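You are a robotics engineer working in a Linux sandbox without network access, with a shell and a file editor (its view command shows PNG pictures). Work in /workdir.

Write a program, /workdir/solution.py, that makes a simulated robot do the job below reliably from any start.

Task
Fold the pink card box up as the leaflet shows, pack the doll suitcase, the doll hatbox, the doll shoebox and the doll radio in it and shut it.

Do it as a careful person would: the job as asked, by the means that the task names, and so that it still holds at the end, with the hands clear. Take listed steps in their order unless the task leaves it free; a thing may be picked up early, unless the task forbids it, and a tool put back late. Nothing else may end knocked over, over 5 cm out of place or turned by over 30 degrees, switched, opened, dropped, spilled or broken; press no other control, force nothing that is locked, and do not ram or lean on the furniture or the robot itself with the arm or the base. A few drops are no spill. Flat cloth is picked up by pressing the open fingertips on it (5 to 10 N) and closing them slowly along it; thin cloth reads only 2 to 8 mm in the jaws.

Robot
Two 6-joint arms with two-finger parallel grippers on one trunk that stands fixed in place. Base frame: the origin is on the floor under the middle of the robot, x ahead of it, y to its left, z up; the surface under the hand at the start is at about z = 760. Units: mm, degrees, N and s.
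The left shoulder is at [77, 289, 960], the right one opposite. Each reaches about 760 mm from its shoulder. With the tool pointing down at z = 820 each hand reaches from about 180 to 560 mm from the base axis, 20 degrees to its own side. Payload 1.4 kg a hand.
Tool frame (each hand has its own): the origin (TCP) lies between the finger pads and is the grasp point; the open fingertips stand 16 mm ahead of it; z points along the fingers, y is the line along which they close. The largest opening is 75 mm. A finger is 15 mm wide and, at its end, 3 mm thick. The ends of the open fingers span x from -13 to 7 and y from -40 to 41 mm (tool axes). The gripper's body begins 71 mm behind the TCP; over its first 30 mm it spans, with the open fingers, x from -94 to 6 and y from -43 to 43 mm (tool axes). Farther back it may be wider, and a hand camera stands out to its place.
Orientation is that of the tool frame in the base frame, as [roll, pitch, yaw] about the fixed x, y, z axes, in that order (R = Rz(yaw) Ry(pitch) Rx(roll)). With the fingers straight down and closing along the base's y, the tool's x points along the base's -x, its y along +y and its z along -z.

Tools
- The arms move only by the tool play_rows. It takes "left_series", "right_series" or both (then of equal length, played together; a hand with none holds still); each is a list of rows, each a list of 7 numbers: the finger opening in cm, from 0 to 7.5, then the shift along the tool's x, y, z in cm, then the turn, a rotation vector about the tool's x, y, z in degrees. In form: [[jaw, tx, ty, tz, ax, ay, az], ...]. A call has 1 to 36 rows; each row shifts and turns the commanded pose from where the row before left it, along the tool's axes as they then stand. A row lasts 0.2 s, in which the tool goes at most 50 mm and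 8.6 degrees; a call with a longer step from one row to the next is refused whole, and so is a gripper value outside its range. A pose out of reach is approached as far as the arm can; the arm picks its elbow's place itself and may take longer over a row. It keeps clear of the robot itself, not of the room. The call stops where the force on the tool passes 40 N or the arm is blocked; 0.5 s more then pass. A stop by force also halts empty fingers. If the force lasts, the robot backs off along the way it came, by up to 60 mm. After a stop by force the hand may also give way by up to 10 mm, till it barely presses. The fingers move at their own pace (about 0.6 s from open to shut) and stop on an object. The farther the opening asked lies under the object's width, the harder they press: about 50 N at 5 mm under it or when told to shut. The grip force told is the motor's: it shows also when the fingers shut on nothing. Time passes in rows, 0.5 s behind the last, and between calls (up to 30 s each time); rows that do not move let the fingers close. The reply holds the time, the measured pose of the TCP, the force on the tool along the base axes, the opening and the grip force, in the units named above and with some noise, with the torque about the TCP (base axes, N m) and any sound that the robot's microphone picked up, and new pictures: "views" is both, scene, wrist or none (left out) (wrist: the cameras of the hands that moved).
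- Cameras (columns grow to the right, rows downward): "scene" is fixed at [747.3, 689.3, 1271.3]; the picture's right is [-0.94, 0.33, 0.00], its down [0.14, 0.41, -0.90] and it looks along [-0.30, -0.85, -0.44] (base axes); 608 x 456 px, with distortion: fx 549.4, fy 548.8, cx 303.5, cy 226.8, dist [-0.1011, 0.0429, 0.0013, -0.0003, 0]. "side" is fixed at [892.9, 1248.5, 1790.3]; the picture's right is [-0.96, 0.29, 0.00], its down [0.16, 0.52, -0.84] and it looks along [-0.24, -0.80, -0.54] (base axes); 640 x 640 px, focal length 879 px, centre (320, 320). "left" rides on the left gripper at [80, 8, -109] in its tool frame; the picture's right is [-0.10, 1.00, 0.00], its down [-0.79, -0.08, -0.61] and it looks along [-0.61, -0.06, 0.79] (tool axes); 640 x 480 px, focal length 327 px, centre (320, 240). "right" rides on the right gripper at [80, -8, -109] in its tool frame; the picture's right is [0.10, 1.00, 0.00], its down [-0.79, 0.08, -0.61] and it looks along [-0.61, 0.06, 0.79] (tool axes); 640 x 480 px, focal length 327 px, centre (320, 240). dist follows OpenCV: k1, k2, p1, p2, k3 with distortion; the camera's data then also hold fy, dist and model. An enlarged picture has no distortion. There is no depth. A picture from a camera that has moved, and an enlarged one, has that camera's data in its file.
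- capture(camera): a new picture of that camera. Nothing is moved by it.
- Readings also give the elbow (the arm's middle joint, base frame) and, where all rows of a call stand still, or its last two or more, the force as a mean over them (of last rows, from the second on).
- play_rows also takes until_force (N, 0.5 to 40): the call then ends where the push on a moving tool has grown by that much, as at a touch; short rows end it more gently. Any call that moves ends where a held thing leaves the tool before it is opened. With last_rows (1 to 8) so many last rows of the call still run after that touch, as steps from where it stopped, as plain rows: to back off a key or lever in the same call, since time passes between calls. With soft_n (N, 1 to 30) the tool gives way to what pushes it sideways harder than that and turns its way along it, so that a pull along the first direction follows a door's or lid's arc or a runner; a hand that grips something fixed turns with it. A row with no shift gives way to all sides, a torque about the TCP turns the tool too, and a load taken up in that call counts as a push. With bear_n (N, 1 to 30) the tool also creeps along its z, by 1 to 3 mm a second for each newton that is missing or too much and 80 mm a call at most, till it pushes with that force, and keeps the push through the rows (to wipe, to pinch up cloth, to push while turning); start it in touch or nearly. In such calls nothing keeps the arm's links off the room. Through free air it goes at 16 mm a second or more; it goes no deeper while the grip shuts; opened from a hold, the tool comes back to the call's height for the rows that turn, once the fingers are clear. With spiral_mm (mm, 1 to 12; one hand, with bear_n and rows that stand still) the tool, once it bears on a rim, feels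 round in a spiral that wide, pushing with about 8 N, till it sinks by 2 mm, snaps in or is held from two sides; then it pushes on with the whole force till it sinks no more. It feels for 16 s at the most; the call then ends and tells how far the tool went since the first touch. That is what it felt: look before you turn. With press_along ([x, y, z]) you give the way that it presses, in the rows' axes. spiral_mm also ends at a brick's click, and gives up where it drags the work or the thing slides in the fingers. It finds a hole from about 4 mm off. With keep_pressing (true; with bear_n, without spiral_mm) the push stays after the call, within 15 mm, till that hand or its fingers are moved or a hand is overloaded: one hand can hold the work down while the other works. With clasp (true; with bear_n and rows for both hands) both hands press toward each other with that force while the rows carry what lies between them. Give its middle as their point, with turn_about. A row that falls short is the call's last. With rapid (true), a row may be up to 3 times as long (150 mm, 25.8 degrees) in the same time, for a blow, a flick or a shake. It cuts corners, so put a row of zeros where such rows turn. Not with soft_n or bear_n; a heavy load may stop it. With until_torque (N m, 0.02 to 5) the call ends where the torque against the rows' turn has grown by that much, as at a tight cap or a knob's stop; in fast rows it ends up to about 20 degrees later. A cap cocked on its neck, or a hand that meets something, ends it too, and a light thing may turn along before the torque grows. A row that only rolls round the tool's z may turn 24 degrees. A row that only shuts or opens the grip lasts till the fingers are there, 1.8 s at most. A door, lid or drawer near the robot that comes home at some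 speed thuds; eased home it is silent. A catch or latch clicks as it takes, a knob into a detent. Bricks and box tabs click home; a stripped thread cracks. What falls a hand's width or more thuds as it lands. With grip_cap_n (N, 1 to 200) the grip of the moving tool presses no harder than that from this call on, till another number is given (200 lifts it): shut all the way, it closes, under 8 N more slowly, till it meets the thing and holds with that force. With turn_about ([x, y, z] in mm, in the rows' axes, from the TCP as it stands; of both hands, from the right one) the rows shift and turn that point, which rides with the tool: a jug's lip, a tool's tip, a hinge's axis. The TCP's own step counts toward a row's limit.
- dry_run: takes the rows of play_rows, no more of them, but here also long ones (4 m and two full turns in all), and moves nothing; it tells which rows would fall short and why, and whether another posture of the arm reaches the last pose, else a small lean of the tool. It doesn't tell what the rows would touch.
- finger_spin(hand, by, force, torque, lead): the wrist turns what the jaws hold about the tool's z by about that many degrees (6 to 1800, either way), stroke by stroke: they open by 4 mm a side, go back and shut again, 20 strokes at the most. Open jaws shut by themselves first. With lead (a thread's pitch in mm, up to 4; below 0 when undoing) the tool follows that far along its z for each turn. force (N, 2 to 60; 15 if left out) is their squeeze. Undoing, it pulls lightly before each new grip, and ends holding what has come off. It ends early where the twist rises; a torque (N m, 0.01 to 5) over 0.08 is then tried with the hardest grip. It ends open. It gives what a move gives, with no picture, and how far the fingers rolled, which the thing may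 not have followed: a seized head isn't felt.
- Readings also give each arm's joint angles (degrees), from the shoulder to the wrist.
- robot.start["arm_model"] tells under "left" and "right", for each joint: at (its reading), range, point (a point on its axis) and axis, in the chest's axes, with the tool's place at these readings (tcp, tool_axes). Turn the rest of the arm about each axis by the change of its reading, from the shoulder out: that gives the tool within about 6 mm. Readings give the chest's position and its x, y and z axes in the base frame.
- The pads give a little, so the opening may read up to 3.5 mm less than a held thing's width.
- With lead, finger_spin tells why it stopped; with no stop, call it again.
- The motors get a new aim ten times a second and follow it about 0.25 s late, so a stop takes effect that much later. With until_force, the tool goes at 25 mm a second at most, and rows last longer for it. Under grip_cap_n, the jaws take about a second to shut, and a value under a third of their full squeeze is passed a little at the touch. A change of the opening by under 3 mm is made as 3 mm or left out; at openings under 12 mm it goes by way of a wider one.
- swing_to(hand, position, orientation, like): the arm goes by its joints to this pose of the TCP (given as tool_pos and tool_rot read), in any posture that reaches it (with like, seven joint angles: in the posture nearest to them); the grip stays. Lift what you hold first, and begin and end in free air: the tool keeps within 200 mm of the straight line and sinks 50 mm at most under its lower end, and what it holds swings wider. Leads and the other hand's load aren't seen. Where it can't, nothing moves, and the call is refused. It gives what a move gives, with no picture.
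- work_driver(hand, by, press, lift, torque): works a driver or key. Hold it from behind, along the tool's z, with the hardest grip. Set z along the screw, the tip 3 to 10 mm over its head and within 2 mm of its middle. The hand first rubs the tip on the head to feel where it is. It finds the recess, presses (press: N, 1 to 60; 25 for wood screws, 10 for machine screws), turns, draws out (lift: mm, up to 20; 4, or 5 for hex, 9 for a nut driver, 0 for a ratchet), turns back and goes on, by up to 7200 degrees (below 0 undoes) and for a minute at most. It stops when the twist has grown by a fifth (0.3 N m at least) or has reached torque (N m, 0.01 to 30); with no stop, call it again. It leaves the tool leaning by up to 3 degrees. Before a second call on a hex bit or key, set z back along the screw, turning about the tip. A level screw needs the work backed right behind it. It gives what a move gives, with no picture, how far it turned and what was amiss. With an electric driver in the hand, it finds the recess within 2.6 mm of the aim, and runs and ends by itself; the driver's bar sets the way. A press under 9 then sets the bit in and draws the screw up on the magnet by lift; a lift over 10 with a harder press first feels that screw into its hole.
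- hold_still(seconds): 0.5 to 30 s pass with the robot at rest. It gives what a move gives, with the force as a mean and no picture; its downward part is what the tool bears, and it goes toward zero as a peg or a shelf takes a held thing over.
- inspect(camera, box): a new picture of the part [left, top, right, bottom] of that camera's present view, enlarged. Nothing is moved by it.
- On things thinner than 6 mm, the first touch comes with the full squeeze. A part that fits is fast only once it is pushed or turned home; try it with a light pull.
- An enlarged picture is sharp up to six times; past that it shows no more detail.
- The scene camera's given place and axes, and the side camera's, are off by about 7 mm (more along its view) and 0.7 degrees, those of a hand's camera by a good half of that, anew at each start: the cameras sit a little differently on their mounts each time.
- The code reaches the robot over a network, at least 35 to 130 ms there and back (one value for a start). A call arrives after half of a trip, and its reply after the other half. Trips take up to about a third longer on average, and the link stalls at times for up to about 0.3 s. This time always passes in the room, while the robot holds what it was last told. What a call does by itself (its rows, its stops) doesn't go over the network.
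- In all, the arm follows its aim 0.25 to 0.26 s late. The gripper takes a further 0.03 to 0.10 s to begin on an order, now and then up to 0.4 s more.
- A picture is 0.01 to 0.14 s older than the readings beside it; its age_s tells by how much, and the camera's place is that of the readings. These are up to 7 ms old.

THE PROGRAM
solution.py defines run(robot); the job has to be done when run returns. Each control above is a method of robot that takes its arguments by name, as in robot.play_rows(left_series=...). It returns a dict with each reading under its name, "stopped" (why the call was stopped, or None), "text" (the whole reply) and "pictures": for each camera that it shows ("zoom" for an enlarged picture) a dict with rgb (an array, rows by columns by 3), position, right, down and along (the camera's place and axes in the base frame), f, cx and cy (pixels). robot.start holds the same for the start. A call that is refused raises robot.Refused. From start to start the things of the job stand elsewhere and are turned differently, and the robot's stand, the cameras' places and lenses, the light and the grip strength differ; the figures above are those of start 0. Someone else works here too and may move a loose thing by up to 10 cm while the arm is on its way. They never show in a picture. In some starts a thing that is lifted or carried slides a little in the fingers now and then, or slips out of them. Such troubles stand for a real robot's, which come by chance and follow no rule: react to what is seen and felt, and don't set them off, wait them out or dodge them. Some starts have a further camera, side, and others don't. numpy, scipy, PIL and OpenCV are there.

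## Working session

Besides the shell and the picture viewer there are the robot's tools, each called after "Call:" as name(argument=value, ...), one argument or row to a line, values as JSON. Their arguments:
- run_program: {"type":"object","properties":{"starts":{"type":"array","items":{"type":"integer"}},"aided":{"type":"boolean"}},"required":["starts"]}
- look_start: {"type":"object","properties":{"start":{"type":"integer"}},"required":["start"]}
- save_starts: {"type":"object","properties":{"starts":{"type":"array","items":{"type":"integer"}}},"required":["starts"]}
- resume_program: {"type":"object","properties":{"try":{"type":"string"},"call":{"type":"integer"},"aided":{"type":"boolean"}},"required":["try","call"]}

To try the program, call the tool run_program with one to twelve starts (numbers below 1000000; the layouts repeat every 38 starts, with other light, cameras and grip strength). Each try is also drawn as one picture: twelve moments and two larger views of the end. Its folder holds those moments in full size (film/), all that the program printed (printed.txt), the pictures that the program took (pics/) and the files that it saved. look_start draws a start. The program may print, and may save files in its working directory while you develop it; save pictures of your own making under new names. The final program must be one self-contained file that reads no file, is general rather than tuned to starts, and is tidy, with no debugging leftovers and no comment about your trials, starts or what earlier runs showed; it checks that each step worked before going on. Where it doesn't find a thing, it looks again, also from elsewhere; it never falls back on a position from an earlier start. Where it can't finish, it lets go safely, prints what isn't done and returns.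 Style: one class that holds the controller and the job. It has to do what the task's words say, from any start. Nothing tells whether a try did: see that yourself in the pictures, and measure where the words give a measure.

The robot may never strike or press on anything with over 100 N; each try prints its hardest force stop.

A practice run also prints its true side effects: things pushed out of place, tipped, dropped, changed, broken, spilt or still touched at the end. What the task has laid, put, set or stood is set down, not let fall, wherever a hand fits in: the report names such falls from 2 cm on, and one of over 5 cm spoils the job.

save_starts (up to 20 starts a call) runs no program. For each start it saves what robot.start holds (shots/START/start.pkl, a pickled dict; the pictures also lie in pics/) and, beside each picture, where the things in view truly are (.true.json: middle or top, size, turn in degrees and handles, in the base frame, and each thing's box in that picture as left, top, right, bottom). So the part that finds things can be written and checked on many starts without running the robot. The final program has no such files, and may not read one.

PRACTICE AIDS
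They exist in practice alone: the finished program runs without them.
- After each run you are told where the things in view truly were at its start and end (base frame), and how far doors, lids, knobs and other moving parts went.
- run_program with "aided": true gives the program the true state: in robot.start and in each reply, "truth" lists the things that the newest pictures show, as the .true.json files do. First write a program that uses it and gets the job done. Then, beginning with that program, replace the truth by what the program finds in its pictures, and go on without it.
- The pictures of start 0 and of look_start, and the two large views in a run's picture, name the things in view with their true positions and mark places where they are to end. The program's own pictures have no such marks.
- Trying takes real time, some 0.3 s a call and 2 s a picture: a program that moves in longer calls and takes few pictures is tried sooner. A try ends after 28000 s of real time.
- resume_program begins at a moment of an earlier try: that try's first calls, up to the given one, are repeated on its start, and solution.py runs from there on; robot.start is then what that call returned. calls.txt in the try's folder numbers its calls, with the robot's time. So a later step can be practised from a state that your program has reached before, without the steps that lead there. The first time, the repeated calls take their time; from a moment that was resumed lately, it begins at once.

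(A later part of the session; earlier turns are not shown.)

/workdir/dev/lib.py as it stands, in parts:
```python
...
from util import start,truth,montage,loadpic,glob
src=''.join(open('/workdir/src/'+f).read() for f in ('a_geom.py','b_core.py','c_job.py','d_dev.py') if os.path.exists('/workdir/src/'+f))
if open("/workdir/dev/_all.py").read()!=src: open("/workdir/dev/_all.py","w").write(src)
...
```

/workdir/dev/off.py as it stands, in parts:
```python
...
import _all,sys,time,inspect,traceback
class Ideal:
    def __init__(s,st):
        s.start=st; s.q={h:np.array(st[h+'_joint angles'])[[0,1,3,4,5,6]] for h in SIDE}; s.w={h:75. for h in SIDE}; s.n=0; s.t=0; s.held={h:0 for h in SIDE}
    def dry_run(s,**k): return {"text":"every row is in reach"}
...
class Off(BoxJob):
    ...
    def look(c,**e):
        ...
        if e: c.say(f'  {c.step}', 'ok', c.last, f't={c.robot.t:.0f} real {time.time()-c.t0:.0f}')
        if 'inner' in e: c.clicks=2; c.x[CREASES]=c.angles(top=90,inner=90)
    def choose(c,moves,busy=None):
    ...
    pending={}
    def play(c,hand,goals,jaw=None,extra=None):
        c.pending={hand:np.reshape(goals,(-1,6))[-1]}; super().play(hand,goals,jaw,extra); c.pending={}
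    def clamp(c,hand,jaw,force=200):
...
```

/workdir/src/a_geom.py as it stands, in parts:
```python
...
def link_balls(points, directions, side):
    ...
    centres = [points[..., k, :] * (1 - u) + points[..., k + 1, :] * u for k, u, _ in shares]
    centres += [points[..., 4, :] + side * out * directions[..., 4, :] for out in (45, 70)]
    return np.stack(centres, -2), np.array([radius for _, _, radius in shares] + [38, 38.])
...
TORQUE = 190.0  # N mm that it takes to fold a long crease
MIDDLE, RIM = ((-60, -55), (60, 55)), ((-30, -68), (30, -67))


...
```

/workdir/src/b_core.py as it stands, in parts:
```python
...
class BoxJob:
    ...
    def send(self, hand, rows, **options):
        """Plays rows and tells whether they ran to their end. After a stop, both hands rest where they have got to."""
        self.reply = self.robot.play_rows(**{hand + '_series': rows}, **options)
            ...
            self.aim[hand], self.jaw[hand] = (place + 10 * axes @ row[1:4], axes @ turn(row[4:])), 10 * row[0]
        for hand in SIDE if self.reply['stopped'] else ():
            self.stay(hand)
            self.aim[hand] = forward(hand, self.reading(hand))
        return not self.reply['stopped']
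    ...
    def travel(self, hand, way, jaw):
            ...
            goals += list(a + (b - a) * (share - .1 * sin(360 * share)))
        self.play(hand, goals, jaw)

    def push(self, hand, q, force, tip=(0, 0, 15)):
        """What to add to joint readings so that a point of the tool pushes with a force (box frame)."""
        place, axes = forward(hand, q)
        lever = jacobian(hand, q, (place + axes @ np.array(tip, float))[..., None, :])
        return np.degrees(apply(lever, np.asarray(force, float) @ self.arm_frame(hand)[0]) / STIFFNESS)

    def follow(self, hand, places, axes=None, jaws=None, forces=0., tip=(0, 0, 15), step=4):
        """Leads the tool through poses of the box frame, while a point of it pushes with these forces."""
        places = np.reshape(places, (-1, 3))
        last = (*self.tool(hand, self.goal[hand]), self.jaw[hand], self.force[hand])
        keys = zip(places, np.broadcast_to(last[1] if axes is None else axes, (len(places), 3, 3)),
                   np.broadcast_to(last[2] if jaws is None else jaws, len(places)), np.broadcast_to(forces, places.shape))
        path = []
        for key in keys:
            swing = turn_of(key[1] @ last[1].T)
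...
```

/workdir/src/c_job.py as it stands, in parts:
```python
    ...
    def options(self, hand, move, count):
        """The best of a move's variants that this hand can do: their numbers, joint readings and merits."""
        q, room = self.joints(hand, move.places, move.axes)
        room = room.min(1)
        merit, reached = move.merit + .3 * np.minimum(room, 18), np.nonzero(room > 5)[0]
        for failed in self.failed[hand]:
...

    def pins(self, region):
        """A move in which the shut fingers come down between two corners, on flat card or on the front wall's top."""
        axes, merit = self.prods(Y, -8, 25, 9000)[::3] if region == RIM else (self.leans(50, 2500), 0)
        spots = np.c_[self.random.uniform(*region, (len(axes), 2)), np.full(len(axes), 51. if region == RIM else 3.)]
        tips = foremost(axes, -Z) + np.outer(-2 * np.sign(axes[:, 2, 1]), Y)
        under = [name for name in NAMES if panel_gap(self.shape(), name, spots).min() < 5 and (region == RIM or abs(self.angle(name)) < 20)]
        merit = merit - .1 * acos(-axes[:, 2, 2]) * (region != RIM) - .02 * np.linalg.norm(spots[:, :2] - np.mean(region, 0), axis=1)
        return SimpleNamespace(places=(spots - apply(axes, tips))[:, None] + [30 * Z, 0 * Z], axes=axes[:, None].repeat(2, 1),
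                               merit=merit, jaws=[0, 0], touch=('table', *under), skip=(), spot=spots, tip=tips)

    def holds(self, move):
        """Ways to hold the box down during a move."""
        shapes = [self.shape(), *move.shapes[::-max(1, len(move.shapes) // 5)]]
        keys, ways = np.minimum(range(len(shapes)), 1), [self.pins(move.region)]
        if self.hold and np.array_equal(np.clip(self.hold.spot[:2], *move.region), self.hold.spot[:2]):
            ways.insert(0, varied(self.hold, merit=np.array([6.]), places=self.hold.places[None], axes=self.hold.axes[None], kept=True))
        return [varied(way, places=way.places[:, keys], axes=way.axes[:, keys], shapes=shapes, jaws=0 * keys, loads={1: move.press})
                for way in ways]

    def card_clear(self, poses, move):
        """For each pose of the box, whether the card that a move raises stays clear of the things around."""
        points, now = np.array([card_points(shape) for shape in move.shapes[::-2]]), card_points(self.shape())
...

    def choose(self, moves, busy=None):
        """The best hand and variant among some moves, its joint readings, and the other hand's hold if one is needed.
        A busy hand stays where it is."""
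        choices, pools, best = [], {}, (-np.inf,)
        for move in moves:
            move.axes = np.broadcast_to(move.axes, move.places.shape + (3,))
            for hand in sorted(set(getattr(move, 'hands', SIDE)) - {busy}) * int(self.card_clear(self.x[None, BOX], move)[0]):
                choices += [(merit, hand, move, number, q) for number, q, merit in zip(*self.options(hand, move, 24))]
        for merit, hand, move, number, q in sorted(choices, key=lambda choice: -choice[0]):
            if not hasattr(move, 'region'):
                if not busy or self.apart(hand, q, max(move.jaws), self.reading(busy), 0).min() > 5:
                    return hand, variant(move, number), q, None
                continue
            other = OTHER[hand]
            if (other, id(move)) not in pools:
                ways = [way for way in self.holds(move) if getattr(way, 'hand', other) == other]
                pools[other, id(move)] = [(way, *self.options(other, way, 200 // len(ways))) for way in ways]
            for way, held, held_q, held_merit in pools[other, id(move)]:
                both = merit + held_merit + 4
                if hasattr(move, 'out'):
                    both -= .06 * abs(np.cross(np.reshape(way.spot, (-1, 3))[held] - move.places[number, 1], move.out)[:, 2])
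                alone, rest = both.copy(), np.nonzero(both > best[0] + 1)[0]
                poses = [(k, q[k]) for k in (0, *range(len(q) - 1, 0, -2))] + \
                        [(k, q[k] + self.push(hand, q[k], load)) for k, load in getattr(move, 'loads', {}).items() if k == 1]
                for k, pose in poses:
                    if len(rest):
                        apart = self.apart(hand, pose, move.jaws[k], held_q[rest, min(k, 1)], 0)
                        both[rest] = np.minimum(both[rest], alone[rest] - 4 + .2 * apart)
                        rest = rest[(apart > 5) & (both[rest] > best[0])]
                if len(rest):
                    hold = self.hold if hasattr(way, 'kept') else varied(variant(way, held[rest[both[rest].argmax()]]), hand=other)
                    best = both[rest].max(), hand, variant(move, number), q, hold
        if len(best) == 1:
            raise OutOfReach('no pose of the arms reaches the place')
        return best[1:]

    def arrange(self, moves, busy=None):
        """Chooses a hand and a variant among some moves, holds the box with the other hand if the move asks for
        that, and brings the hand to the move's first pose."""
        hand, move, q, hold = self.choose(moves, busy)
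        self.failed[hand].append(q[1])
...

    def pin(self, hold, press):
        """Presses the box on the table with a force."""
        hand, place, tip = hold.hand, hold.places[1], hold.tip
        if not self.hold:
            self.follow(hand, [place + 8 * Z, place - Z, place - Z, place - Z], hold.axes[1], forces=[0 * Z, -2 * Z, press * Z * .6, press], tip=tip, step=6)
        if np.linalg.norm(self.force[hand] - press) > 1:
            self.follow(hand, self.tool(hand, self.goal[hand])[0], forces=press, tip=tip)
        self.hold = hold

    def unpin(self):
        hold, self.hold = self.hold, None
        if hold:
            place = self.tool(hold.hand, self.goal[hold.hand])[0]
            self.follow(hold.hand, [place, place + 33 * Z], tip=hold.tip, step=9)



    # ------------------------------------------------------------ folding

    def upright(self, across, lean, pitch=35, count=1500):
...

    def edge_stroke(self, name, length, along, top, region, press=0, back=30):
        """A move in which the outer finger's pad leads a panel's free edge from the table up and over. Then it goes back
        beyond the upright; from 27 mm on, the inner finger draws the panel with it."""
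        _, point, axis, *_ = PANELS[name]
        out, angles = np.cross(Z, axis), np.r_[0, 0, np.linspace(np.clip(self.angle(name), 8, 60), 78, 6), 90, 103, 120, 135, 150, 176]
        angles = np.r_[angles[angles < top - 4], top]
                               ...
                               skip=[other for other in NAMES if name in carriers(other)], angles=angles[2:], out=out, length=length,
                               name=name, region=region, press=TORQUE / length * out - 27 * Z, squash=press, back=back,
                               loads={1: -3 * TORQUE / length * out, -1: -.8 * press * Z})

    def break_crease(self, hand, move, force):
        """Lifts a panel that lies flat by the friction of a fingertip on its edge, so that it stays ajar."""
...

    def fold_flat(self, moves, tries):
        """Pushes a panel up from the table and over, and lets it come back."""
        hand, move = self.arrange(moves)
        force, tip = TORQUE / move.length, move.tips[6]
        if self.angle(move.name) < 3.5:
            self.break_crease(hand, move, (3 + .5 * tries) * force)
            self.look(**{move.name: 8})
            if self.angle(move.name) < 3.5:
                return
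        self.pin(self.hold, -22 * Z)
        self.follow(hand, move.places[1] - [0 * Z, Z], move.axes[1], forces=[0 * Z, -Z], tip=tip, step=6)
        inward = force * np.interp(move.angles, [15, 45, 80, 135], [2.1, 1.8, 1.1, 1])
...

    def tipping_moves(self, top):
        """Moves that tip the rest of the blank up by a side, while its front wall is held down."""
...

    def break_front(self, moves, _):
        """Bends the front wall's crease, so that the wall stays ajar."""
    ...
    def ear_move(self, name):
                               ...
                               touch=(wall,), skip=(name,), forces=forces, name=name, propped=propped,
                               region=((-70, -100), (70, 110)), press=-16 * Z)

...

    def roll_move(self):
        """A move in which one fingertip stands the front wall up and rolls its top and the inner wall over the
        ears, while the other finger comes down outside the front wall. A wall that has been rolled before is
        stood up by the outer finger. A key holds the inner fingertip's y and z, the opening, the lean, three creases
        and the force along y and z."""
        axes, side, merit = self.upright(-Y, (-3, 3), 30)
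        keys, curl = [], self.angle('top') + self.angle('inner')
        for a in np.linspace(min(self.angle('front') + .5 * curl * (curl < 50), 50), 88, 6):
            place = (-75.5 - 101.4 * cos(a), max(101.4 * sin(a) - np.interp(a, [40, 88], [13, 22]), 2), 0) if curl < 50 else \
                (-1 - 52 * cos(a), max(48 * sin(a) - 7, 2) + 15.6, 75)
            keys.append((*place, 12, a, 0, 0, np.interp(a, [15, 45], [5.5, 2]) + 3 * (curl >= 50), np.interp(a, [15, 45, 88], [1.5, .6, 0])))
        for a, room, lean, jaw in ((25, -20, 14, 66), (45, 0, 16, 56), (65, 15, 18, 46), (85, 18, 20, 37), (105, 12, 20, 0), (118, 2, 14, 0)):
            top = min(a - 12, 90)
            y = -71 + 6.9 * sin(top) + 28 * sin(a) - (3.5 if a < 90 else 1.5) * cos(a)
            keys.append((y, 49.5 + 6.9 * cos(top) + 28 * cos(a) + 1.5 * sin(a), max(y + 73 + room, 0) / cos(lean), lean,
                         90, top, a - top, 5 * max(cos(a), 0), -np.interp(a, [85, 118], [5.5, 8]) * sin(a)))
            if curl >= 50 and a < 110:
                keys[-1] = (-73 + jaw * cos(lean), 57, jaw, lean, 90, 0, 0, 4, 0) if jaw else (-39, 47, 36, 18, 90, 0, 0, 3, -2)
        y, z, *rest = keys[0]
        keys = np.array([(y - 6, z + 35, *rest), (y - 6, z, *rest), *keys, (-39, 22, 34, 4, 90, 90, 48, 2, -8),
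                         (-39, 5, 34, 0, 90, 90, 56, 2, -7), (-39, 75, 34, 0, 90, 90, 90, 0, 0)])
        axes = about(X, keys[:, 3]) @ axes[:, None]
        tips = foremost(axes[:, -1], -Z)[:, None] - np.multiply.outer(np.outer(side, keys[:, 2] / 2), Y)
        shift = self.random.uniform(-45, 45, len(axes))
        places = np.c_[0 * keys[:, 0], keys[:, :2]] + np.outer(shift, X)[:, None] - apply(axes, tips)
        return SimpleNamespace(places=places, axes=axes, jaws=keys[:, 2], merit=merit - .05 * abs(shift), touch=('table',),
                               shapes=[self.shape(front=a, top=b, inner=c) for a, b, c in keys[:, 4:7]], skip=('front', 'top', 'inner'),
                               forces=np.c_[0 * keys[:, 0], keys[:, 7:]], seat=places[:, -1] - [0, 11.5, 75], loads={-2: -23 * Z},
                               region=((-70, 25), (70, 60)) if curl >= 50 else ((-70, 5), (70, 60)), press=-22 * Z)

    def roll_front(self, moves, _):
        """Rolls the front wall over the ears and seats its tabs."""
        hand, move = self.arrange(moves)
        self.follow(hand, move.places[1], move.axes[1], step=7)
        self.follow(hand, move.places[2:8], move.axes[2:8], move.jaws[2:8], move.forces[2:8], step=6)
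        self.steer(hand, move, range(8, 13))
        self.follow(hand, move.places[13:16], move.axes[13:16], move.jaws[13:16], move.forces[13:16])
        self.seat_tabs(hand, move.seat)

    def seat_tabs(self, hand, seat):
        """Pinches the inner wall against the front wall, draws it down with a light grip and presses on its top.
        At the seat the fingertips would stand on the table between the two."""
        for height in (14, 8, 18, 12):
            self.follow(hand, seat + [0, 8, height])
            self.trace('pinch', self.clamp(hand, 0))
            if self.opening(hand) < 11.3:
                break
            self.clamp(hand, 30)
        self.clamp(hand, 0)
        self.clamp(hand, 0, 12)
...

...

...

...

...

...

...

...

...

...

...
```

```bash
cd /workdir/dev; cp ../src/c_job.py c_job_old12.py; cp ../src/b_core.py b_core_old12.py; cat > ch1.py <<'EOF'
from ed import *
sub('a_geom.py',"for out in (45, 70)]","for out in (45, 82)]")
sub('a_geom.py',"MIDDLE, RIM = ((-60, -55), (60, 55)), ((-30, -68), (30, -67))\n",
'''MIDDLE = ((-60, -55), (60, 55))
# Where a wall that stands is gripped: between two points of the flat blank, and the way in from its edge.
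GRIPS = {'sideL': ([(-130, -35, 1.5), (-130, 48, 1.5)], X), 'sideR': ([(130, -35, 1.5), (130, 48, 1.5)], -X),
         'wingL': ([(-117, 168, 1.5), (-117, 205, 1.5)], X), 'wingR': ([(117, 168, 1.5), (117, 205, 1.5)], -X),
         'front': ([(-70, -113, 4), (70, -113, 4)], Y)}
# Where a panel is held down, and by which walls the rest of the blank is then tipped up.
TIPPING = {'front': (((-22, -92), (22, -83)), ('sideL', 'sideR')),
           'sideL': (((-116, -30), (-107, 30)), ('sideR',)), 'sideR': (((107, -30), (116, 30)), ('sideL',)),
           'wingL': (((-109, 182), (-102, 212)), ('sideR', 'wingR')), 'wingR': (((102, 182), (109, 212)), ('sideL', 'wingL')),
           'flap': (((-25, 263), (25, 270)), ('sideL', 'sideR', 'wingL', 'wingR'))}
''')
sub('d_dev.py',"        self.robot, self.job, self.start = robot, job, robot.start\n","        self.robot, self.job, self.start, self.Refused = robot, job, robot.start, robot.Refused\n")
body('b_core.py','rows','''
    def rows(self, hand, goals, jaws, extra):
        """Rows that lead the joints through these readings, with an allowance for their friction, and each row's goal."""
        rows, numbers, last, (old_place, old_axes) = [], [], self.goal[hand], self.aim[hand]
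        for i, (goal, jaw) in enumerate(zip(goals, jaws)):
            order = goal + self.drag[hand] * np.clip((goal - last) / .06, -1, 1) + extra[i]
            place, axes = forward(hand, np.clip(order, *(LIMITS + [1, -1]).T))
            swing = turn_of(old_axes.T @ axes)
            count = int(max(np.linalg.norm(place - old_place) / 48, np.linalg.norm(swing) / 8.4)) + 1
            for j in range(count):
                shift = (old_axes @ turn(swing * j / count)).T @ (place - old_place) / count
                rows.append([float(v) for v in (np.clip(jaw, 0, 75) / 10, *shift / 10, *swing / count)])
            numbers += [i] * count
            last, old_place, old_axes = goal, place, axes
        return rows, numbers
''')
body('b_core.py','play','''
    def play(self, hand, goals, jaws, extra=0., resumes=3):
        """Moves a hand as far as its rows are in reach. It goes on if card merely slips out between open fingers."""
        jaws, extra = np.broadcast_to(jaws, len(goals)), np.broadcast_to(extra, (len(goals), 6))
        rows, numbers = self.rows(hand, goals, jaws, extra)
        for first in range(0, len(rows), 36):
            part = rows[first:first + 36]
            short = re.search(r'fall short: rows? (\\d+).*', self.robot.dry_run(**{hand + '_series': part})['text'])
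            part = part[:int(short[1]) - 1] if short else part
            if part and not self.send(hand, part):
                slip = re.search(r'row (\\d+).*left the tool', self.reply['stopped'])
                done = slip and numbers[first + min(int(slip[1]), len(part)) - 1]
                if not (slip and resumes and jaws[done] > 3):
                    raise Stopped(f"the {hand} arm was stopped: {self.reply['stopped']}")
                if self.hold and self.hold.hand != hand:
                    self.pin(self.hold, self.hold.press)
                return self.play(hand, goals[done:], jaws[done:], extra[done:], resumes - 1)
            if short:
                self.stay(hand)
                raise Stopped(f'the {hand} arm would {short[0]}')
        self.goal[hand] = goals[-1]
''')
sub('b_core.py','''        self.play(hand, goals, jaw)

''','''        self.play(hand, goals, jaw)
        if shift_by(hand, goals[-1], self.reading(hand) - goals[-1]) > 9:
            self.aim_anew(hand)

    def aim_anew(self, hand):
        """Sends a hand to its goal by its pose, since rows that fall a little short leave its aim off unnoticed."""
        place, axes = forward(hand, self.goal[hand])
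        self.trace('RESYNC', hand, self.reading(hand) - self.goal[hand], self.reply[OTHER[hand] + '_contact_force'])
        with suppress(self.robot.Refused):
            self.reply = self.robot.swing_to(hand=hand, position=place.tolist(), like=np.insert(self.goal[hand], 2, 0).tolist(),
                                             orientation=Rotation.from_matrix(axes).as_euler('xyz', degrees=True).tolist())
            self.aim[hand] = place, axes
            self.trace('RESYNC', self.reply['stopped'], self.reading(hand) - self.goal[hand], self.reply[OTHER[hand] + '_contact_force'])
            self.heed_stop()

''')
sub('b_core.py','''        for hand in SIDE if self.reply['stopped'] else ():
            self.stay(hand)
''','''        return self.heed_stop()

    def heed_stop(self):
        """After a stop, both hands rest where they have got to. Tells whether the last move ran to its end."""
        for hand in SIDE if self.reply['stopped'] else ():
            self.stay(hand)
''')
sub('b_core.py','''"""Plays rows and tells whether they ran to their end. After a stop, both hands rest where they have got to."""''','''"""Plays rows and tells whether they ran to their end."""''')

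C='c_job.py'
sub(C,'''        q, room = self.joints(hand, move.places, move.axes)
        room = room.min(1)
''','''        move.axes = np.broadcast_to(move.axes, move.places.shape + (3,))
        q, room = self.joints(hand, move.places, move.axes)
        room = room.min(1)
''')
sub(C,'''            move.axes = np.broadcast_to(move.axes, move.places.shape + (3,))
            for hand in sorted''','''            for hand in sorted''')
body(C,'pins','''
    def pins(self, region):
        """A move in which the shut fingers come down on flat card, between two corners."""
        axes = self.leans(50, 2500)
        spots = np.c_[self.random.uniform(*region, (len(axes), 2)), np.full(len(axes), 3.)]
        tips = foremost(axes, -Z) + np.outer(-2 * np.sign(axes[:, 2, 1]), Y)
        under = [name for name in NAMES if panel_gap(self.shape(), name, spots).min() < 8 and abs(self.angle(name)) < 20]
        merit = -.1 * acos(-axes[:, 2, 2]) - .02 * np.linalg.norm(spots[:, :2] - np.mean(region, 0), axis=1)
        return SimpleNamespace(places=(spots - apply(axes, tips))[:, None] + [30 * Z, 0 * Z], axes=axes[:, None].repeat(2, 1),
                               merit=merit, jaws=[0, 0], touch=('table', *under), skip=(), spot=spots, tip=tips)
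''')
body(C,'holds','''
    def holds(self, move):
        """Ways to hold the box down during a move: by a press in its region or, if it has none, by the front wall."""
        held = move.shapes[:getattr(move, 'release', None)]
        shapes = [self.shape(), *held[::-max(1, len(held) // 5)]]
        keys, ways = np.minimum(range(len(shapes)), 1), [self.pins(move.region) if move.region else self.grip('front', [], opening=28)]
        if self.hold and move.region and np.array_equal(np.clip(self.hold.spot[:2], *move.region), self.hold.spot[:2]):
            ways.insert(0, varied(self.hold, merit=np.array([6.]), places=self.hold.places[None], axes=self.hold.axes[None], kept=True))
        return [varied(way, places=way.places[:, keys], axes=way.axes[:, keys], shapes=shapes, jaws=way.jaws[0] + 0 * keys, loads={1: move.press})
                for way in ways]
''')
body(C,'choose','''
    def choose(self, moves, busy=None):
        """The best hand and variant among some moves, its joint readings, and the other hand's hold if one is needed.
        A busy hand stays where it is."""
        @lru_cache(None)
        def helps(hand, k):
            ways = [way for way in self.holds(moves[k]) if getattr(way, 'hand', hand) == hand]
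            return [(way, *self.options(hand, way, 200 // len(ways))) for way in ways]

        @lru_cache(None)
        def sequels(hand, k):
            return self.options(hand, moves[k].sequel, 60)[1]

        choices, best = [], (-np.inf,)
        for k, move in enumerate(moves):
            for hand in sorted(set(getattr(move, 'hands', SIDE)) - {busy}) * int(self.card_clear(self.x[None, BOX], move)[0]):
                choices += [(merit, hand, k, number, q) for number, q, merit in zip(*self.options(hand, move, 24))]
        for merit, hand, k, number, q in sorted(choices, key=lambda choice: -choice[0]):
            move, other = moves[k], OTHER[hand]
            if not hasattr(move, 'region'):
                if not busy or self.apart(hand, q, max(move.jaws), self.reading(busy), 0).min() > 5:
                    return hand, variant(move, number), q, None
                continue
            if hasattr(move, 'sequel') and (self.apart(hand, q[-2], 0, sequels(other, k), 0).min(1) > 12).sum() < 4:
                continue
            for way, held, held_q, held_merit in helps(other, k):
                both = merit + held_merit + 4
                if hasattr(move, 'out'):
                    both -= .1 * abs(np.cross(np.reshape(way.spot, (-1, 3))[held] - move.places[number, 1], move.out)[:, 2])
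                both = self.side_by_side(hand, move, q, held_q, way.jaws[0], both, best[0] + 1)
                if both.max(initial=-np.inf) > best[0]:
                    hold = self.hold if hasattr(way, 'kept') else varied(variant(way, held[both.argmax()]), hand=other)
                    best = both.max(), hand, variant(move, number), q, hold
        if len(best) == 1:
            raise OutOfReach('no pose of the arms reaches the place')
        return best[1:]

    def side_by_side(self, hand, move, q, held_q, held_jaw, merit, least):
        """The merits of holds during a move, lowered where the arms come close; holds under the least are ruled out.
        The robot also keeps apart the poses that the arms are sent to in order to push."""
        held_q = np.concatenate([held_q[:, :2], held_q[:, 1:2] + self.push(OTHER[hand], held_q[:, 1:2], move.press)], 1)
        last = getattr(move, 'release', len(q)) - 1
        poses = [(k, q[k], 0) for k in (0, *range(last, 0, -2))] + \\
                [(k, q[k] + self.push(hand, q[k], load), 5) for k, load in getattr(move, 'loads', {}).items()]
        lowered = merit.copy()
        for k, pose, ease in poses:
            rest = lowered > least
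            if rest.any():
                apart = (self.apart(hand, pose, move.jaws[k], held_q[rest][:, [1, 2] if k else [0, 0]], held_jaw) + [ease, 5]).min(1)
                lowered[rest] = np.where(apart > 5, np.minimum(lowered[rest], merit[rest] - 4 + .2 * apart), -np.inf)
        return np.where(lowered > least, lowered, -np.inf)
''')
body(C,'pin','''
    def pin(self, hold, press):
        """Presses the box on the table with a force."""
        hand, place, tip = hold.hand, hold.places[1], getattr(hold, 'tip', TIP)
        if not self.hold and hold.jaws[0]:
            self.take(hand, hold)
        elif not self.hold:
            place = place + self.lead(hand, [place + 9 * Z], [0 * Z], tip) * [1, 1, .5]
            self.follow(hand, [place - Z] * 3, forces=[-2 * Z, press * Z * .6, press], tip=tip, step=6)
        if np.linalg.norm(self.force[hand] - press) > 1:
            self.follow(hand, self.tool(hand, self.goal[hand])[0], forces=press, tip=tip)
        self.hold, hold.press = hold, press
''')
body(C,'unpin','''
    def unpin(self):
        hold, self.hold = self.hold, None
        if hold and hold.jaws[0]:
            self.follow(hold.hand, self.tool(hold.hand, self.goal[hold.hand])[0])
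            self.let_go(hold.hand, hold.jaws[0])
        elif hold:
            place = self.tool(hold.hand, self.goal[hold.hand])[0]
            self.follow(hold.hand, [place, place + 33 * Z], tip=hold.tip, step=9)
''')
sub(C,'''loads={1: -3 * TORQUE / length * out, -1: -.8 * press * Z})''','''loads={1: -2.1 * TORQUE / length * out, 4: -2 * TORQUE / length * out, -1: -.8 * press * Z})''')
sub(C,"press=TORQUE / length * out - 27 * Z, squash","press=TORQUE / length * out - 24 * Z, squash")
body(C,'break_crease','''
    def lift_edge(self, hand, move):
        """Lifts a panel that lies flat by the friction of a fingertip on its edge."""
        out, tip, length, angle, force = move.out, move.tips[0], move.length, 0, np.linalg.norm(move.loads[1])
        self.follow(hand, move.places[1] - [0 * Z, Z], move.axes[1], forces=[0 * Z, -2.5 * Z], tip=tip, step=5)
        self.follow(hand, self.stay(hand), forces=-force * out - 2 * Z, tip=tip)
        start, hinge = self.stay(hand), self.point(hand, tip) - length * out
        for goal in range(12, 80, 9):
            ahead, along, normal = about(np.cross(out, Z), np.array([goal, angle + 4, angle + 94])) @ out
            self.follow(hand, start + length * (ahead - out), forces=TORQUE / length * min(angle / 14 + .5, 1) * normal - force * along, tip=tip, step=2)
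            spoke = self.point(hand, tip) - hinge
            angle = atan2(spoke[2], spoke @ out)
            if angle > 34 or spoke @ along < length - 12:
                break
        self.follow(hand, [self.stay(hand) + 6 * Z, move.places[0] + 20 * Z + 4 * out], move.axes[1], tip=tip, step=6)
''')
sub(C,'''    def fold_flat(self, moves, tries):
        """Pushes a panel up from the table and over, and lets it come back."""
        hand, move = self.arrange(moves)
        force, tip = TORQUE / move.length, move.tips[6]
        if self.angle(move.name) < 3.5:
            self.break_crease(hand, move, (3 + .5 * tries) * force)
            self.look(**{move.name: 8})
            if self.angle(move.name) < 3.5:
                return
        self.pin(self.hold, -22 * Z)
''','''    def fold_flat(self, moves, _):
        """Pushes a panel that is ajar up and over, and lets it come back."""
        hand, move = self.arrange(moves)
        force, tip = TORQUE / move.length, move.tips[6]
''')
sub(C,'''    def edge_stroke(self, name, length, along, top, region, press=0, back=30):''','''    def edge_stroke(self, name, top, press=0, back=30):''')
sub(C,'''        _, point, axis, *_ = PANELS[name]
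        out, angles = np.cross(Z, axis), np.r_[0, 0, np''','''        (_, point, axis, *_), (length, along, region) = PANELS[name], STROKES[name]
        out, angles = np.cross(Z, axis), np.r_[0, 0, np''')
sub('a_geom.py','''# Where a wall that stands''','''# A panel's width, the stretch of its edge where it is pushed, and where the box is then held down.
STROKES = {'sideL': (48.1, (-40, 40), MIDDLE), 'sideR': (48.1, (-40, 40), MIDDLE), 'flap': (40.3, (-40, 40), ((-45, 135), (45, 190))),
           'wingL': (40, (182, 220), ((-25, 150), (70, 225))), 'wingR': (40, (182, 220), ((-70, 150), (25, 225)))}
# Where a wall that stands''')
body(C,'grip','''
    def grip(self, name, shapes, slant=55, opening=36, pivot=False, count=2500, **more):
        """A move in which the fingers come over a wall's edge, take it by its faces and go with it through these shapes.
        With pivot, the wall may do some of its turning between the pads."""
        (ends, inward), k, side = GRIPS[name], NUMBER[name], self.random.choice([-1., 1.], count)
        slants, share = self.random.uniform(-slant, slant, count), self.random.random(count)
        y, z = np.outer(side, Z), apply(about(Z, slants), inward)
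        axes, shapes = np.stack([np.cross(y, z), y, z], -1), [self.shape()] * 2 + shapes
        turns, shifts = np.array([s[0][k] for s in shapes]), np.array([s[1][k] for s in shapes])
        places = (ends[0] + np.outer(share, np.subtract(ends[1], ends[0])))[:, None] - np.eye(len(shapes))[0, :, None] * 45 * z[:, None]
        slip = pivot * self.random.random(count)
        swings = turn(np.multiply.outer(-slip, turn_of(turns @ turns[0].T))) @ turns if pivot else turns
        return SimpleNamespace(places=apply(turns, places) + shifts, axes=swings @ axes[:, None], shapes=shapes,
                               jaws=[opening] * 2 + [3] * (len(shapes) - 2), merit=-.06 * abs(slants) - 2 * abs(share - .5) - 3 * slip,
                               touch=(), skip=(name, 'top', 'inner', 'earL', 'earR') if name == 'front' else (name,), **more)
''')
body(C,'tipping_moves','''
    def ajar_moves(self, name, tries):
        """Moves that bend a crease of flat card: the rest of the blank is tipped up by a wall that stands while
        the panel is held down, or a fingertip lifts the panel's edge."""
        (region, walls), top, moves = TIPPING[name], min(46 + 6 * tries, 64), []
        shapes = [self.shape(name, **{name: a}) for a in np.linspace(0, top, 5)[1:]]
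        for move in [self.grip(wall, shapes, 45) for wall in walls if self.angle(wall) > 70]:
            lever = np.linalg.norm(move.places[:, 3] - move.places[:, 2], axis=1) / np.radians(top / 4)
            moves.append(varied(move, name=name, region=region, press=-22 * Z, action=self.tip, lever=lever,
                                merit=move.merit - .15 * np.maximum(min(100, lever.max()) - lever, 0)))
        if name in STROKES and (name.startswith('side') or tries > 1):
            move = self.edge_stroke(name, 45)
            push = -min(3 + .4 * tries, 4) * TORQUE / move.length * move.out
            moves.append(varied(move, action=self.lift_edge, merit=move.merit - 12, loads={1: push, -1: push}, press=move.press - 3 * Z))
        return moves
''')
body(C,'break_front','''
    def tip(self, hand, move):
        self.take(hand, move)
        self.follow(hand, move.places[2:], move.axes[2:], forces=(.5 + TORQUE / move.lever) * unit(np.diff(move.places[1:], axis=0)), step=6)
        self.follow(hand, move.places[-2:0:-1], move.axes[-2:0:-1], step=8)
        self.let_go(hand)
        self.unpin()

    def set_ajar(self, moves, _):
        """Bends a panel's crease so far that it stays off the table."""
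        hand, move = self.arrange(moves)
        move.action(hand, move)
        self.look(**{move.name: 10})
''')
sub(C,"region=((-70, -100), (70, 110)), press=-16 * Z)","region=np.add(((-70, -75), (70, 75)), (0, 25 * sy)).tolist(), press=-20 * Z)")
sub(C,'''        return [self.grip(name, [(s * 117, 168), (s * 117, 205)], -s * X, (-50, 50), shapes, pivot=1, region=MIDDLE, press=-16 * Z)
                for name, s in (('wingL', -1), ('wingR', 1))]''','''        return [self.grip(name, shapes, 50, pivot=True, region=MIDDLE, press=-16 * Z) for name in ('wingL', 'wingR')]''')
body(C,'wall_grips','''
    def wall_grips(self, shapes):
        """Moves in which a hand takes the box by a wall that stands, and goes with it through these shapes."""
        return [self.grip(name, shapes, 65) for name in ('sideL', 'sideR', 'front') if self.angle(name) > 70]
''')
body(C,'chances','''
    def chances(self, poses, moves):
        """For each pose of the box, a rough chance that the arms can do one of these moves."""
        def chance(*moves, count=90):
            return {hand: found / (found + 1.5) for hand, found in self.within_reach(poses, moves, count).items()}

        def with_help(move):
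            helps = [chance(*self.holds(move), count=50)] + [chance(move.sequel) for _ in range(hasattr(move, 'sequel'))]
            both = [able * np.prod([other[OTHER[hand]] for other in helps], 0) for hand, able in chance(move).items()]
            return np.max(both, 0) * self.card_clear(poses, move)

        if not moves or hasattr(moves[0], 'anywhere'):
            return np.ones(len(poses))
        return np.max([with_help(move) for move in moves] if hasattr(moves[0], 'region') else list(chance(*moves).values()), 0)
''')
body(C,'steps','''
    def steps(self):
        """The job, in groups of steps. The steps of a group may be taken in any order, unless one needs another."""
        def task(name, done, moves, action, needs=None, **after):
            return SimpleNamespace(name=name, done=done, moves=moves, action=action, needs=needs, after=after, tries=0, passed=False)

        def fold(name, least, rest, moves, action, title='', **more):
            def done():
                step.passed = self.angle(name) >= (.75 * least if step.passed else least)
                return step.passed

            step = task(name + title, done, lambda job: moves(job, step.tries), action, name + ' ajar' if not title else None, **{name: rest}, **more)
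            return step

        def ajar(name):
            return fold(name, 4.5, 10, lambda job, tries: job.ajar_moves(name, tries), self.set_ajar, ' ajar')

        def pack(name):
            return task(name, lambda: self.packed(name) and name not in self.fallen, lambda job: job.pack_moves(name), self.carry)

        sides = [fold(name, 76, 90, lambda job, _, name=name: [job.edge_stroke(name, 176, 32)], self.fold_flat) for name in ('sideL', 'sideR')]
        ears = [fold(name, 78, 90, lambda job, _, name=name: [job.ear_move(name)], self.fold_ear) for name in ('rearL', 'rearR', 'earL', 'earR')]
        roll = task('front wall', lambda: self.clicks > 1, lambda job: [job.roll_move()], self.roll_front, 'front ajar', front=90, top=90, inner=90)
        wings = [fold(name, 86, 95, lambda job, _, name=name: [job.edge_stroke(name, 176, 15, 8)], self.fold_flat) for name in ('wingL', 'wingR')]
        flap = fold('flap', 42, 55, lambda job, tries: [job.edge_stroke('flap', 108 + 8 * tries)], self.fold_flat)
        back = fold('back', 14, 28, lambda job, _: job.back_moves(), self.break_back)
        lid = fold('lid', 84, 90, lambda job, _: [job.lid_move()], self.shut_lid)
        return [sides + [ajar('sideL'), ajar('sideR')], ears, [ajar('front'), roll],
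                wings + [flap, ajar('wingL'), ajar('wingR'), ajar('flap')], [back], [pack(name) for name in ITEMS], [lid]]
''')
sub(C,'''            return [left for group in groups if (left := [step for step in group if not step.done()])]
''','''            left = [[step for step in group if not step.done()] for group in groups]
            names = [step.name for group in left for step in group]
            return [part for group in left for later in (False, True) if (part := [step for step in group if (step.needs in names) == later])]
''')
sub(C,"if step.tries == 4:","if step.tries == 5:")
sub(C,"for _ in range(70):","for _ in range(90):")
body(C,'withdraw','''
    def withdraw(self):
        """Lets go and lifts the hands off the work."""
        hold, self.hold = self.hold, None
        for hand in sorted(SIDE, key=lambda hand: bool(hold) and hand == hold.hand):
            if self.tool(hand)[0][2] < 90 or self.clearance(hand, self.reading(hand), self.opening(hand), skip=('arm',)) < 3:
                with suppress(Stopped):
                    self.follow(hand, self.stay(hand))
                    place, axes = self.tool(hand)
                    if self.opening(hand) > 2:
                        self.clamp(hand, min(self.opening(hand) + 18, 75))
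                    self.follow(hand, [place + 12 * (Z - axes[:, 2]), place + 60 * Z - 25 * axes[:, 2]], step=7)
''')
EOF
python ch1.py; sed -n 80,100p off.py; cat lib.py | head -20
```

```text
def real(run,s,call):
    '''an ideal robot in the state that a real run had'''
    f=glob.glob(f'/workdir/runs/{run}*_start{s}')[0]; c=Off(s%38)
    c.__dict__.update(pickle.load(open(f'{f}/at{call:03d}.pkl','rb'))); c.__dict__.update(pickle.load(open(f'{f}/room.pkl','rb'))); c.field=np.float32(c.field)
    c.h=(c.field==0).sum(2)*5.; c.h[:40]=0; c.robot.q=dict(c.goal); c.robot.w=dict(c.jaw); c.look_around=lambda:None
    c.reply=c.robot.play_rows(left_series=[[c.jaw['left']/10,0,0,0,0,0,0]]); return c
def whyway(c):
    def bring(ends,margin=10):
        try: return BoxJob.bring(c,ends,margin)
        except Trouble:
            for h,(q,j) in ends.items():
                for tag,qq,jj in (('start',c.reading(h),c.jaw[h]),('end',q,j)):
                    g=c.gaps(h,qq,max(j,c.jaw[h])); print('   way',h,tag,qq.round(),{k:round(float(v)) for k,v in g.items() if v<15})
            raise
    c.bring=bring
if __name__=='__main__':
    for s in map(int,sys.argv[1:]):
        c=Off(s); print('== layout',s,c.x[BOX],flush=True)
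        try: c.work()
        except Exception: print(traceback.format_exc()[-1200:])
        pickle.dump((c.x,c.items,c.log),open(f'/tmp/off{s}.pkl','wb'))
import sys,types,numpy as np,pickle,cv2,os
from util import start,truth,montage,loadpic,glob
src=''.join(open('/workdir/src/'+f).read() for f in ('a_geom.py','b_core.py','c_job.py','d_dev.py') if os.path.exists('/workdir/src/'+f))
if open("/workdir/dev/_all.py").read()!=src: open("/workdir/dev/_all.py","w").write(src)
from _all import *
def fake(s):
    d=start(s); d['truth']=list(truth(s).values())
    return Dev(types.SimpleNamespace(start=d))
```

```bash
cd /workdir/dev; cat > ch2.py <<'EOF'
from ed import *
C='c_job.py'
body(C,'roll_move','''
    def roll_move(self):
        """A move in which one fingertip stands the front wall up and rolls its top and the inner wall over the
        ears, while the other finger comes down outside the front wall. A wall that has been rolled before is
        stood up by the outer finger. A key holds the inner fingertip's y and z, the opening, the lean, three creases
        and the force along y and z."""
        axes, side, merit = self.upright(-Y, (-3, 3), 25)
        keys, bends = [], (self.angle('top'), self.angle('inner'))
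        curl, steep = sum(bends), np.interp(sum(bends), [55, 100], [40, 20])
        slope = np.array([cos(steep), sin(steep)])
        for a in np.linspace(min(self.angle('front') + .5 * curl * (curl < 30), 50), 88, 6):
            force = np.interp(a, [15, 45], [5.5, 2]), np.interp(a, [15, 45, 88], [1.5, .6, 0])
            if curl < 30:
                keys.append((-75.5 - 101.4 * cos(a), max(101.4 * sin(a) - np.interp(a, [40, 88], [13, 22]), 2), 0, 12, a, 0, 0, *force))
            elif curl < 55:
                keys.append((*self.on_panel('inner', -152, 2, front=a)[1:], 0, 12, a, *bends, *force))
            else:
                keys.append((*75 * slope + [-73 - 52 * cos(a), 48 * sin(a) - 5], 75, steep, a, *bends, 4, 0))
        for least, room, lean in ((25, -20, 14), (45, 0, 16), (65, 15, 18), (85, 18, 20), (105, 12, 20), (118, 2, 14)):
            a = np.clip(curl, least, 118)
            top = min(a - 12, 90)
            _, y, z = self.on_panel('inner', -154.4, 2 * (a < 90), front=90, top=top, inner=a - top)
            keys.append((y, z, max(y + 73 + room, 0) / cos(lean), lean, 90, top, a - top, 5 * max(cos(a), 0), -np.interp(a, [85, 118], [5.5, 8]) * sin(a)))
            if curl >= 55 and least < 80:
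                keys[-1] = (*52 * slope + [-73, 44], 52, steep, 90, *bends, 4, 0)
        y, z, *rest = keys[0]
        keys = np.array([(y - 14, z + 35 + 15 * (curl > 30), *rest), (y - 14, z, *rest), *keys, (-39, 22, 34, 4, 90, 90, 48, 2, -8),
                         (-39, 5, 34, 0, 90, 90, 56, 2, -7), (-39, 75, 34, 0, 90, 90, 90, 0, 0)])
        axes = about(X, keys[:, 3]) @ axes[:, None]
        tips = foremost(axes[:, -1], -Z)[:, None] - np.multiply.outer(np.outer(side, keys[:, 2] / 2), Y)
        shift = self.random.uniform(-45, 45, len(axes))
        places = np.c_[0 * keys[:, 0], keys[:, :2]] + np.outer(shift, X)[:, None] - apply(axes, tips)
        return SimpleNamespace(places=places, axes=axes, jaws=keys[:, 2], merit=1.5 * merit - .05 * abs(shift), touch=('table',),
                               shapes=[self.shape(front=a, top=b, inner=c) for a, b, c in keys[:, 4:7]], skip=('front', 'top', 'inner'),
                               forces=np.c_[0 * keys[:, 0], keys[:, 7:]], seat=places[:, -1] - [0, 11.5, 75], loads={12: -8 * Z, -2: -25 * Z},
                               region=((-70, 25 if curl >= 55 else 5), (70, 60)), press=-22 * Z)
''')
body(C,'roll_front','''
    def roll_front(self, moves, _):
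        """Rolls the front wall over the ears and seats its tabs."""
        hand, move = self.arrange(moves)
        if hasattr(move, 'forces'):
            self.follow(hand, move.places[1], move.axes[1], step=7)
            self.follow(hand, move.places[2:8], move.axes[2:8], move.jaws[2:8], move.forces[2:8], step=6)
            self.look(front=85)
            if self.angle('front') < 55:
                raise Trouble("the front wall didn't come up")
            self.steer(hand, move, range(8, 13))
            self.follow(hand, move.places[13:16], move.axes[13:16], move.jaws[13:16], move.forces[13:16])
        self.seat_tabs(hand, move.seat)
''')
body(C,'seat_tabs','''
    def seat_tabs(self, hand, seat):
        """Pinches the inner wall against the front wall and draws it down with a light grip, until its tabs click.
        At the seat the fingertips would stand on the table between the two."""
        for height in (14, 8, 18, 12):
            self.follow(hand, seat + [0, 8, height])
            self.trace('pinch', self.clamp(hand, 0))
            if self.opening(hand) < 11.3:
                break
            self.clamp(hand, self.opening(hand) + 18)
        for grip in (12, 12, 15, 10):
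            if self.clicks > 1 or not 6 < self.clamp(hand, 0) < 13:
                break
            self.clamp(hand, 0, grip)
            with suppress(Stopped):
                self.follow(hand, [self.stay(hand)] * 3, forces=np.outer([-8, -16, -25], Z))
            self.follow(hand, self.stay(hand))
            if self.clicks < 2:
                self.clamp(hand, 15)
                self.lead(hand, [seat + 20 * Z], [0 * Z], TIP)
        self.clamp(hand, self.opening(hand) + 19)
        self.follow(hand, seat + [[0, 2, 16], [0, 0, 70]], step=6)
        self.look(**dict(front=90, top=81, inner=99) if self.clicks > 1 else dict(front=55, top=55, inner=62))
''')
sub(C,'''    def press_tabs(self, moves, _):
        hand, move = self.arrange(moves)
        self.seat_tabs(hand, move.seat)

''','')
sub(C,'''lambda job: [job.roll_move()], self.roll_front, 'front ajar', front=90, top=90, inner=90)''','''lambda job: [job.tab_move() if job.angle('front') > 80 else job.roll_move()],
                    self.roll_front, 'front ajar', front=90, top=81, inner=99)''')
sub(C,"lambda: self.clicks > 1, lambda job","lambda: self.clicks > 1 and self.angle('front') > 75, lambda job")
body(C,'lid_move','''
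    def lid_move(self):
        """A move in which the shut fingertips go under the lid's end and lead it over."""
        axes, tips, lean, merit = self.prods(-Y, 5, 25, 9000)
        backs, rest = np.linspace(self.angle('back'), 88, 5), self.angle('lid')
        back, lid, inward = np.array([(backs[0], rest, 22)] * 3 + [(a, max(rest, 10), 24) for a in backs[1:]] +
                                     [(90, REL - 12, 30), (90, REL, 40), (90, 50, 56), (90, 62, 70), (90, 90, 70)], float).T
        total = back + lid
        along, normal = np.c_[0 * back, cos(total), sin(total)], np.c_[0 * back, -sin(total), cos(total)]
        corner = 71.5 * Y + 1.5 * Z + 48 * np.c_[0 * back, cos(back), sin(back)] + 135.5 * along - 3.5 * normal
        corner[:2] += [(30 + 40 * max(cos(total[0] + self.angle('flap')), 0)) * Y + 15 * Z, 20 * Y]
        slope = np.minimum(lean[:, None], 90 - total)
        shift = self.random.uniform(-25, 25, len(axes))
        places = corner - inward[:, None] * np.stack([0 * slope, sin(slope), cos(slope)], -1) + (np.outer(shift, X) - apply(axes, tips))[:, None]
        forces = (normal + np.outer(np.clip(total - 110, 0, 15) / -30, [1, 1, 1]) * along) * (TORQUE / (135 - inward))[:, None]
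        return SimpleNamespace(places=places, axes=axes[:, None], tip=tips, jaws=0 * back, merit=merit - .04 * abs(shift),
                               shapes=[self.shape(back=a, lid=b) for a, b in zip(back, lid)], touch=('lid', 'flap'), skip=(),
                               region=None, press=1.5 * Y - 7 * Z, forces=forces, release=9, sequel=self.tuck_move())
''')
sub('a_geom.py',"MIDDLE = ((","REL = 35\nMIDDLE = ((")
EOF
python ch2.py; cat > t71.py <<'EOF'
from off import *
for REL_ in (25,30,35,40,45):
    _all.REL=REL_
    c=real('072',25,855); m=c.lid_move(); w=c.holds(m)[0]
    balls=hand_balls(28); keep=np.arange(len(w.merit)); ax=np.broadcast_to(w.axes,w.places.shape+(3,))
    for k in range(len(w.shapes)):
        cen=w.places[keep,k,None]+balls[:,:3]@np.swapaxes(ax[keep,k],1,2)
        g=c.card_gaps(cen,balls[:,3]+LOOSE[:len(balls)],w.shapes[k],w.skip); keep=keep[np.min(list(g.values()),0)>1.5]
    z=ax[keep,1][:,:,2]; print(REL_,len(keep),'slant',np.percentile(abs(atan2(z[:,0],-z[:,2])),[0,50,100]) if len(keep) else '', 'x',np.percentile(abs(w.places[keep,1,0]),[0,50,100]) if len(keep) else '', [c.can(SimpleNamespace(moves=lambda j:[j.lid_move()]))])
EOF
python t71.py
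```

```text
Traceback (most recent call last):
  File "/workdir/dev/t71.py", line 3, in <module>
    _all.REL=REL_
    ^^^^
NameError: name '_all' is not defined. Did you mean: 'all'?
```

```bash
cd /workdir/dev; sed -i '1a import _all' t71.py; python - <<'EOF'
s=open('off.py').read()
s=s.replace("""    def play(c,hand,goals,jaw=None,extra=None):
        c.pending={hand:np.reshape(goals,(-1,6))[-1]}; super().play(hand,goals,jaw,extra); c.pending={}""","""    def play(c,hand,goals,*a):
        c.pending={hand:np.reshape(goals,(-1,6))[-1]}; super().play(hand,goals,*a); c.pending={}""")
s=s.replace("if 'inner' in e: c.clicks=2; c.x[CREASES]=c.angles(top=90,inner=90)","if 'inner' in e: c.clicks=2; c.x[CREASES]=c.angles(front=90,top=81,inner=99)")
s=s.replace("class Ideal:\n","class Ideal:\n    Refused=KeyError\n")
open('off.py','w').write(s)
s=open('lib.py').read().replace("start=d))","start=d,Refused=KeyError))"); open('lib.py','w').write(s)
EOF
python t71.py
```

```text
25 1566 slant [ 0.  20.1 55. ] x [ 0.  34.9 70. ] [False]
30 29 slant [18.2 41.1 44.2] x [24.9 56.8 69.3] [False]
35 0 slant  x  [False]
40 0 slant  x  [False]
45 0 slant  x  [False]
```

```bash
cd /workdir/runs; for f in $(grep -l "shut_lid" */log.txt); do echo "== $f"; grep -B1 -A2 -m1 "shut_lid" $f | sed -E 's/ +/ /g; s/ t=[0-9]+\/[0-9]+//' | cut -c1-150 | head -3;  grep "shut_lid" $f | tail -1 | sed -E 's/ +/ /g; s/.* w / w /; s/ t=[0-9]+\/[0-9]+//' | cut -c1-100; done 2>/dev/null | tail -60
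```

```text
== 070_start34/log.txt
785 l pin tip [ 10.6 -68.8 47.2] err [ 1.5 -1.2 -2.8] F [ 0.9 -2. 13.5] w 0.0
787 r shut_lid tip [ 4.2 255.1 67.5] err [1.1 3.6 3.1] F [ 0.6 -0.7 1.1] w 0.0
791 r shut_lid tip [ 0.6 12.4 116. ] err [-2.4 -2.9 32.7] F [ 0.9 5.5 16.1] w 0.0 front=91 back=91 lid=41
 w 0.0 back=82 lid=63 flap=-35 wingL=8
== 072_start25/log.txt
865 l pin tip [ -16.6 -116.8 3.4] err [ 11.1 -49.4 -46.6] F [-1.2 -0.2 0.5] w 0.0
867 r shut_lid tip [ -3.3 245.9 70.2] err [ 2.6 -1.1 -3.1] F [-2.4 2.1 -1.5] w 0.0
871 r shut_lid tip [ 2.1 20.5 74.6] err [ 8. 5.1 -8.8] F [-0.1 2.1 1.8] w 0.0 back=91 lid=6 box [ 329. 38. -143.]
 w 0.0 back=67 flap=59 box [ 286. 98. -135.]
```

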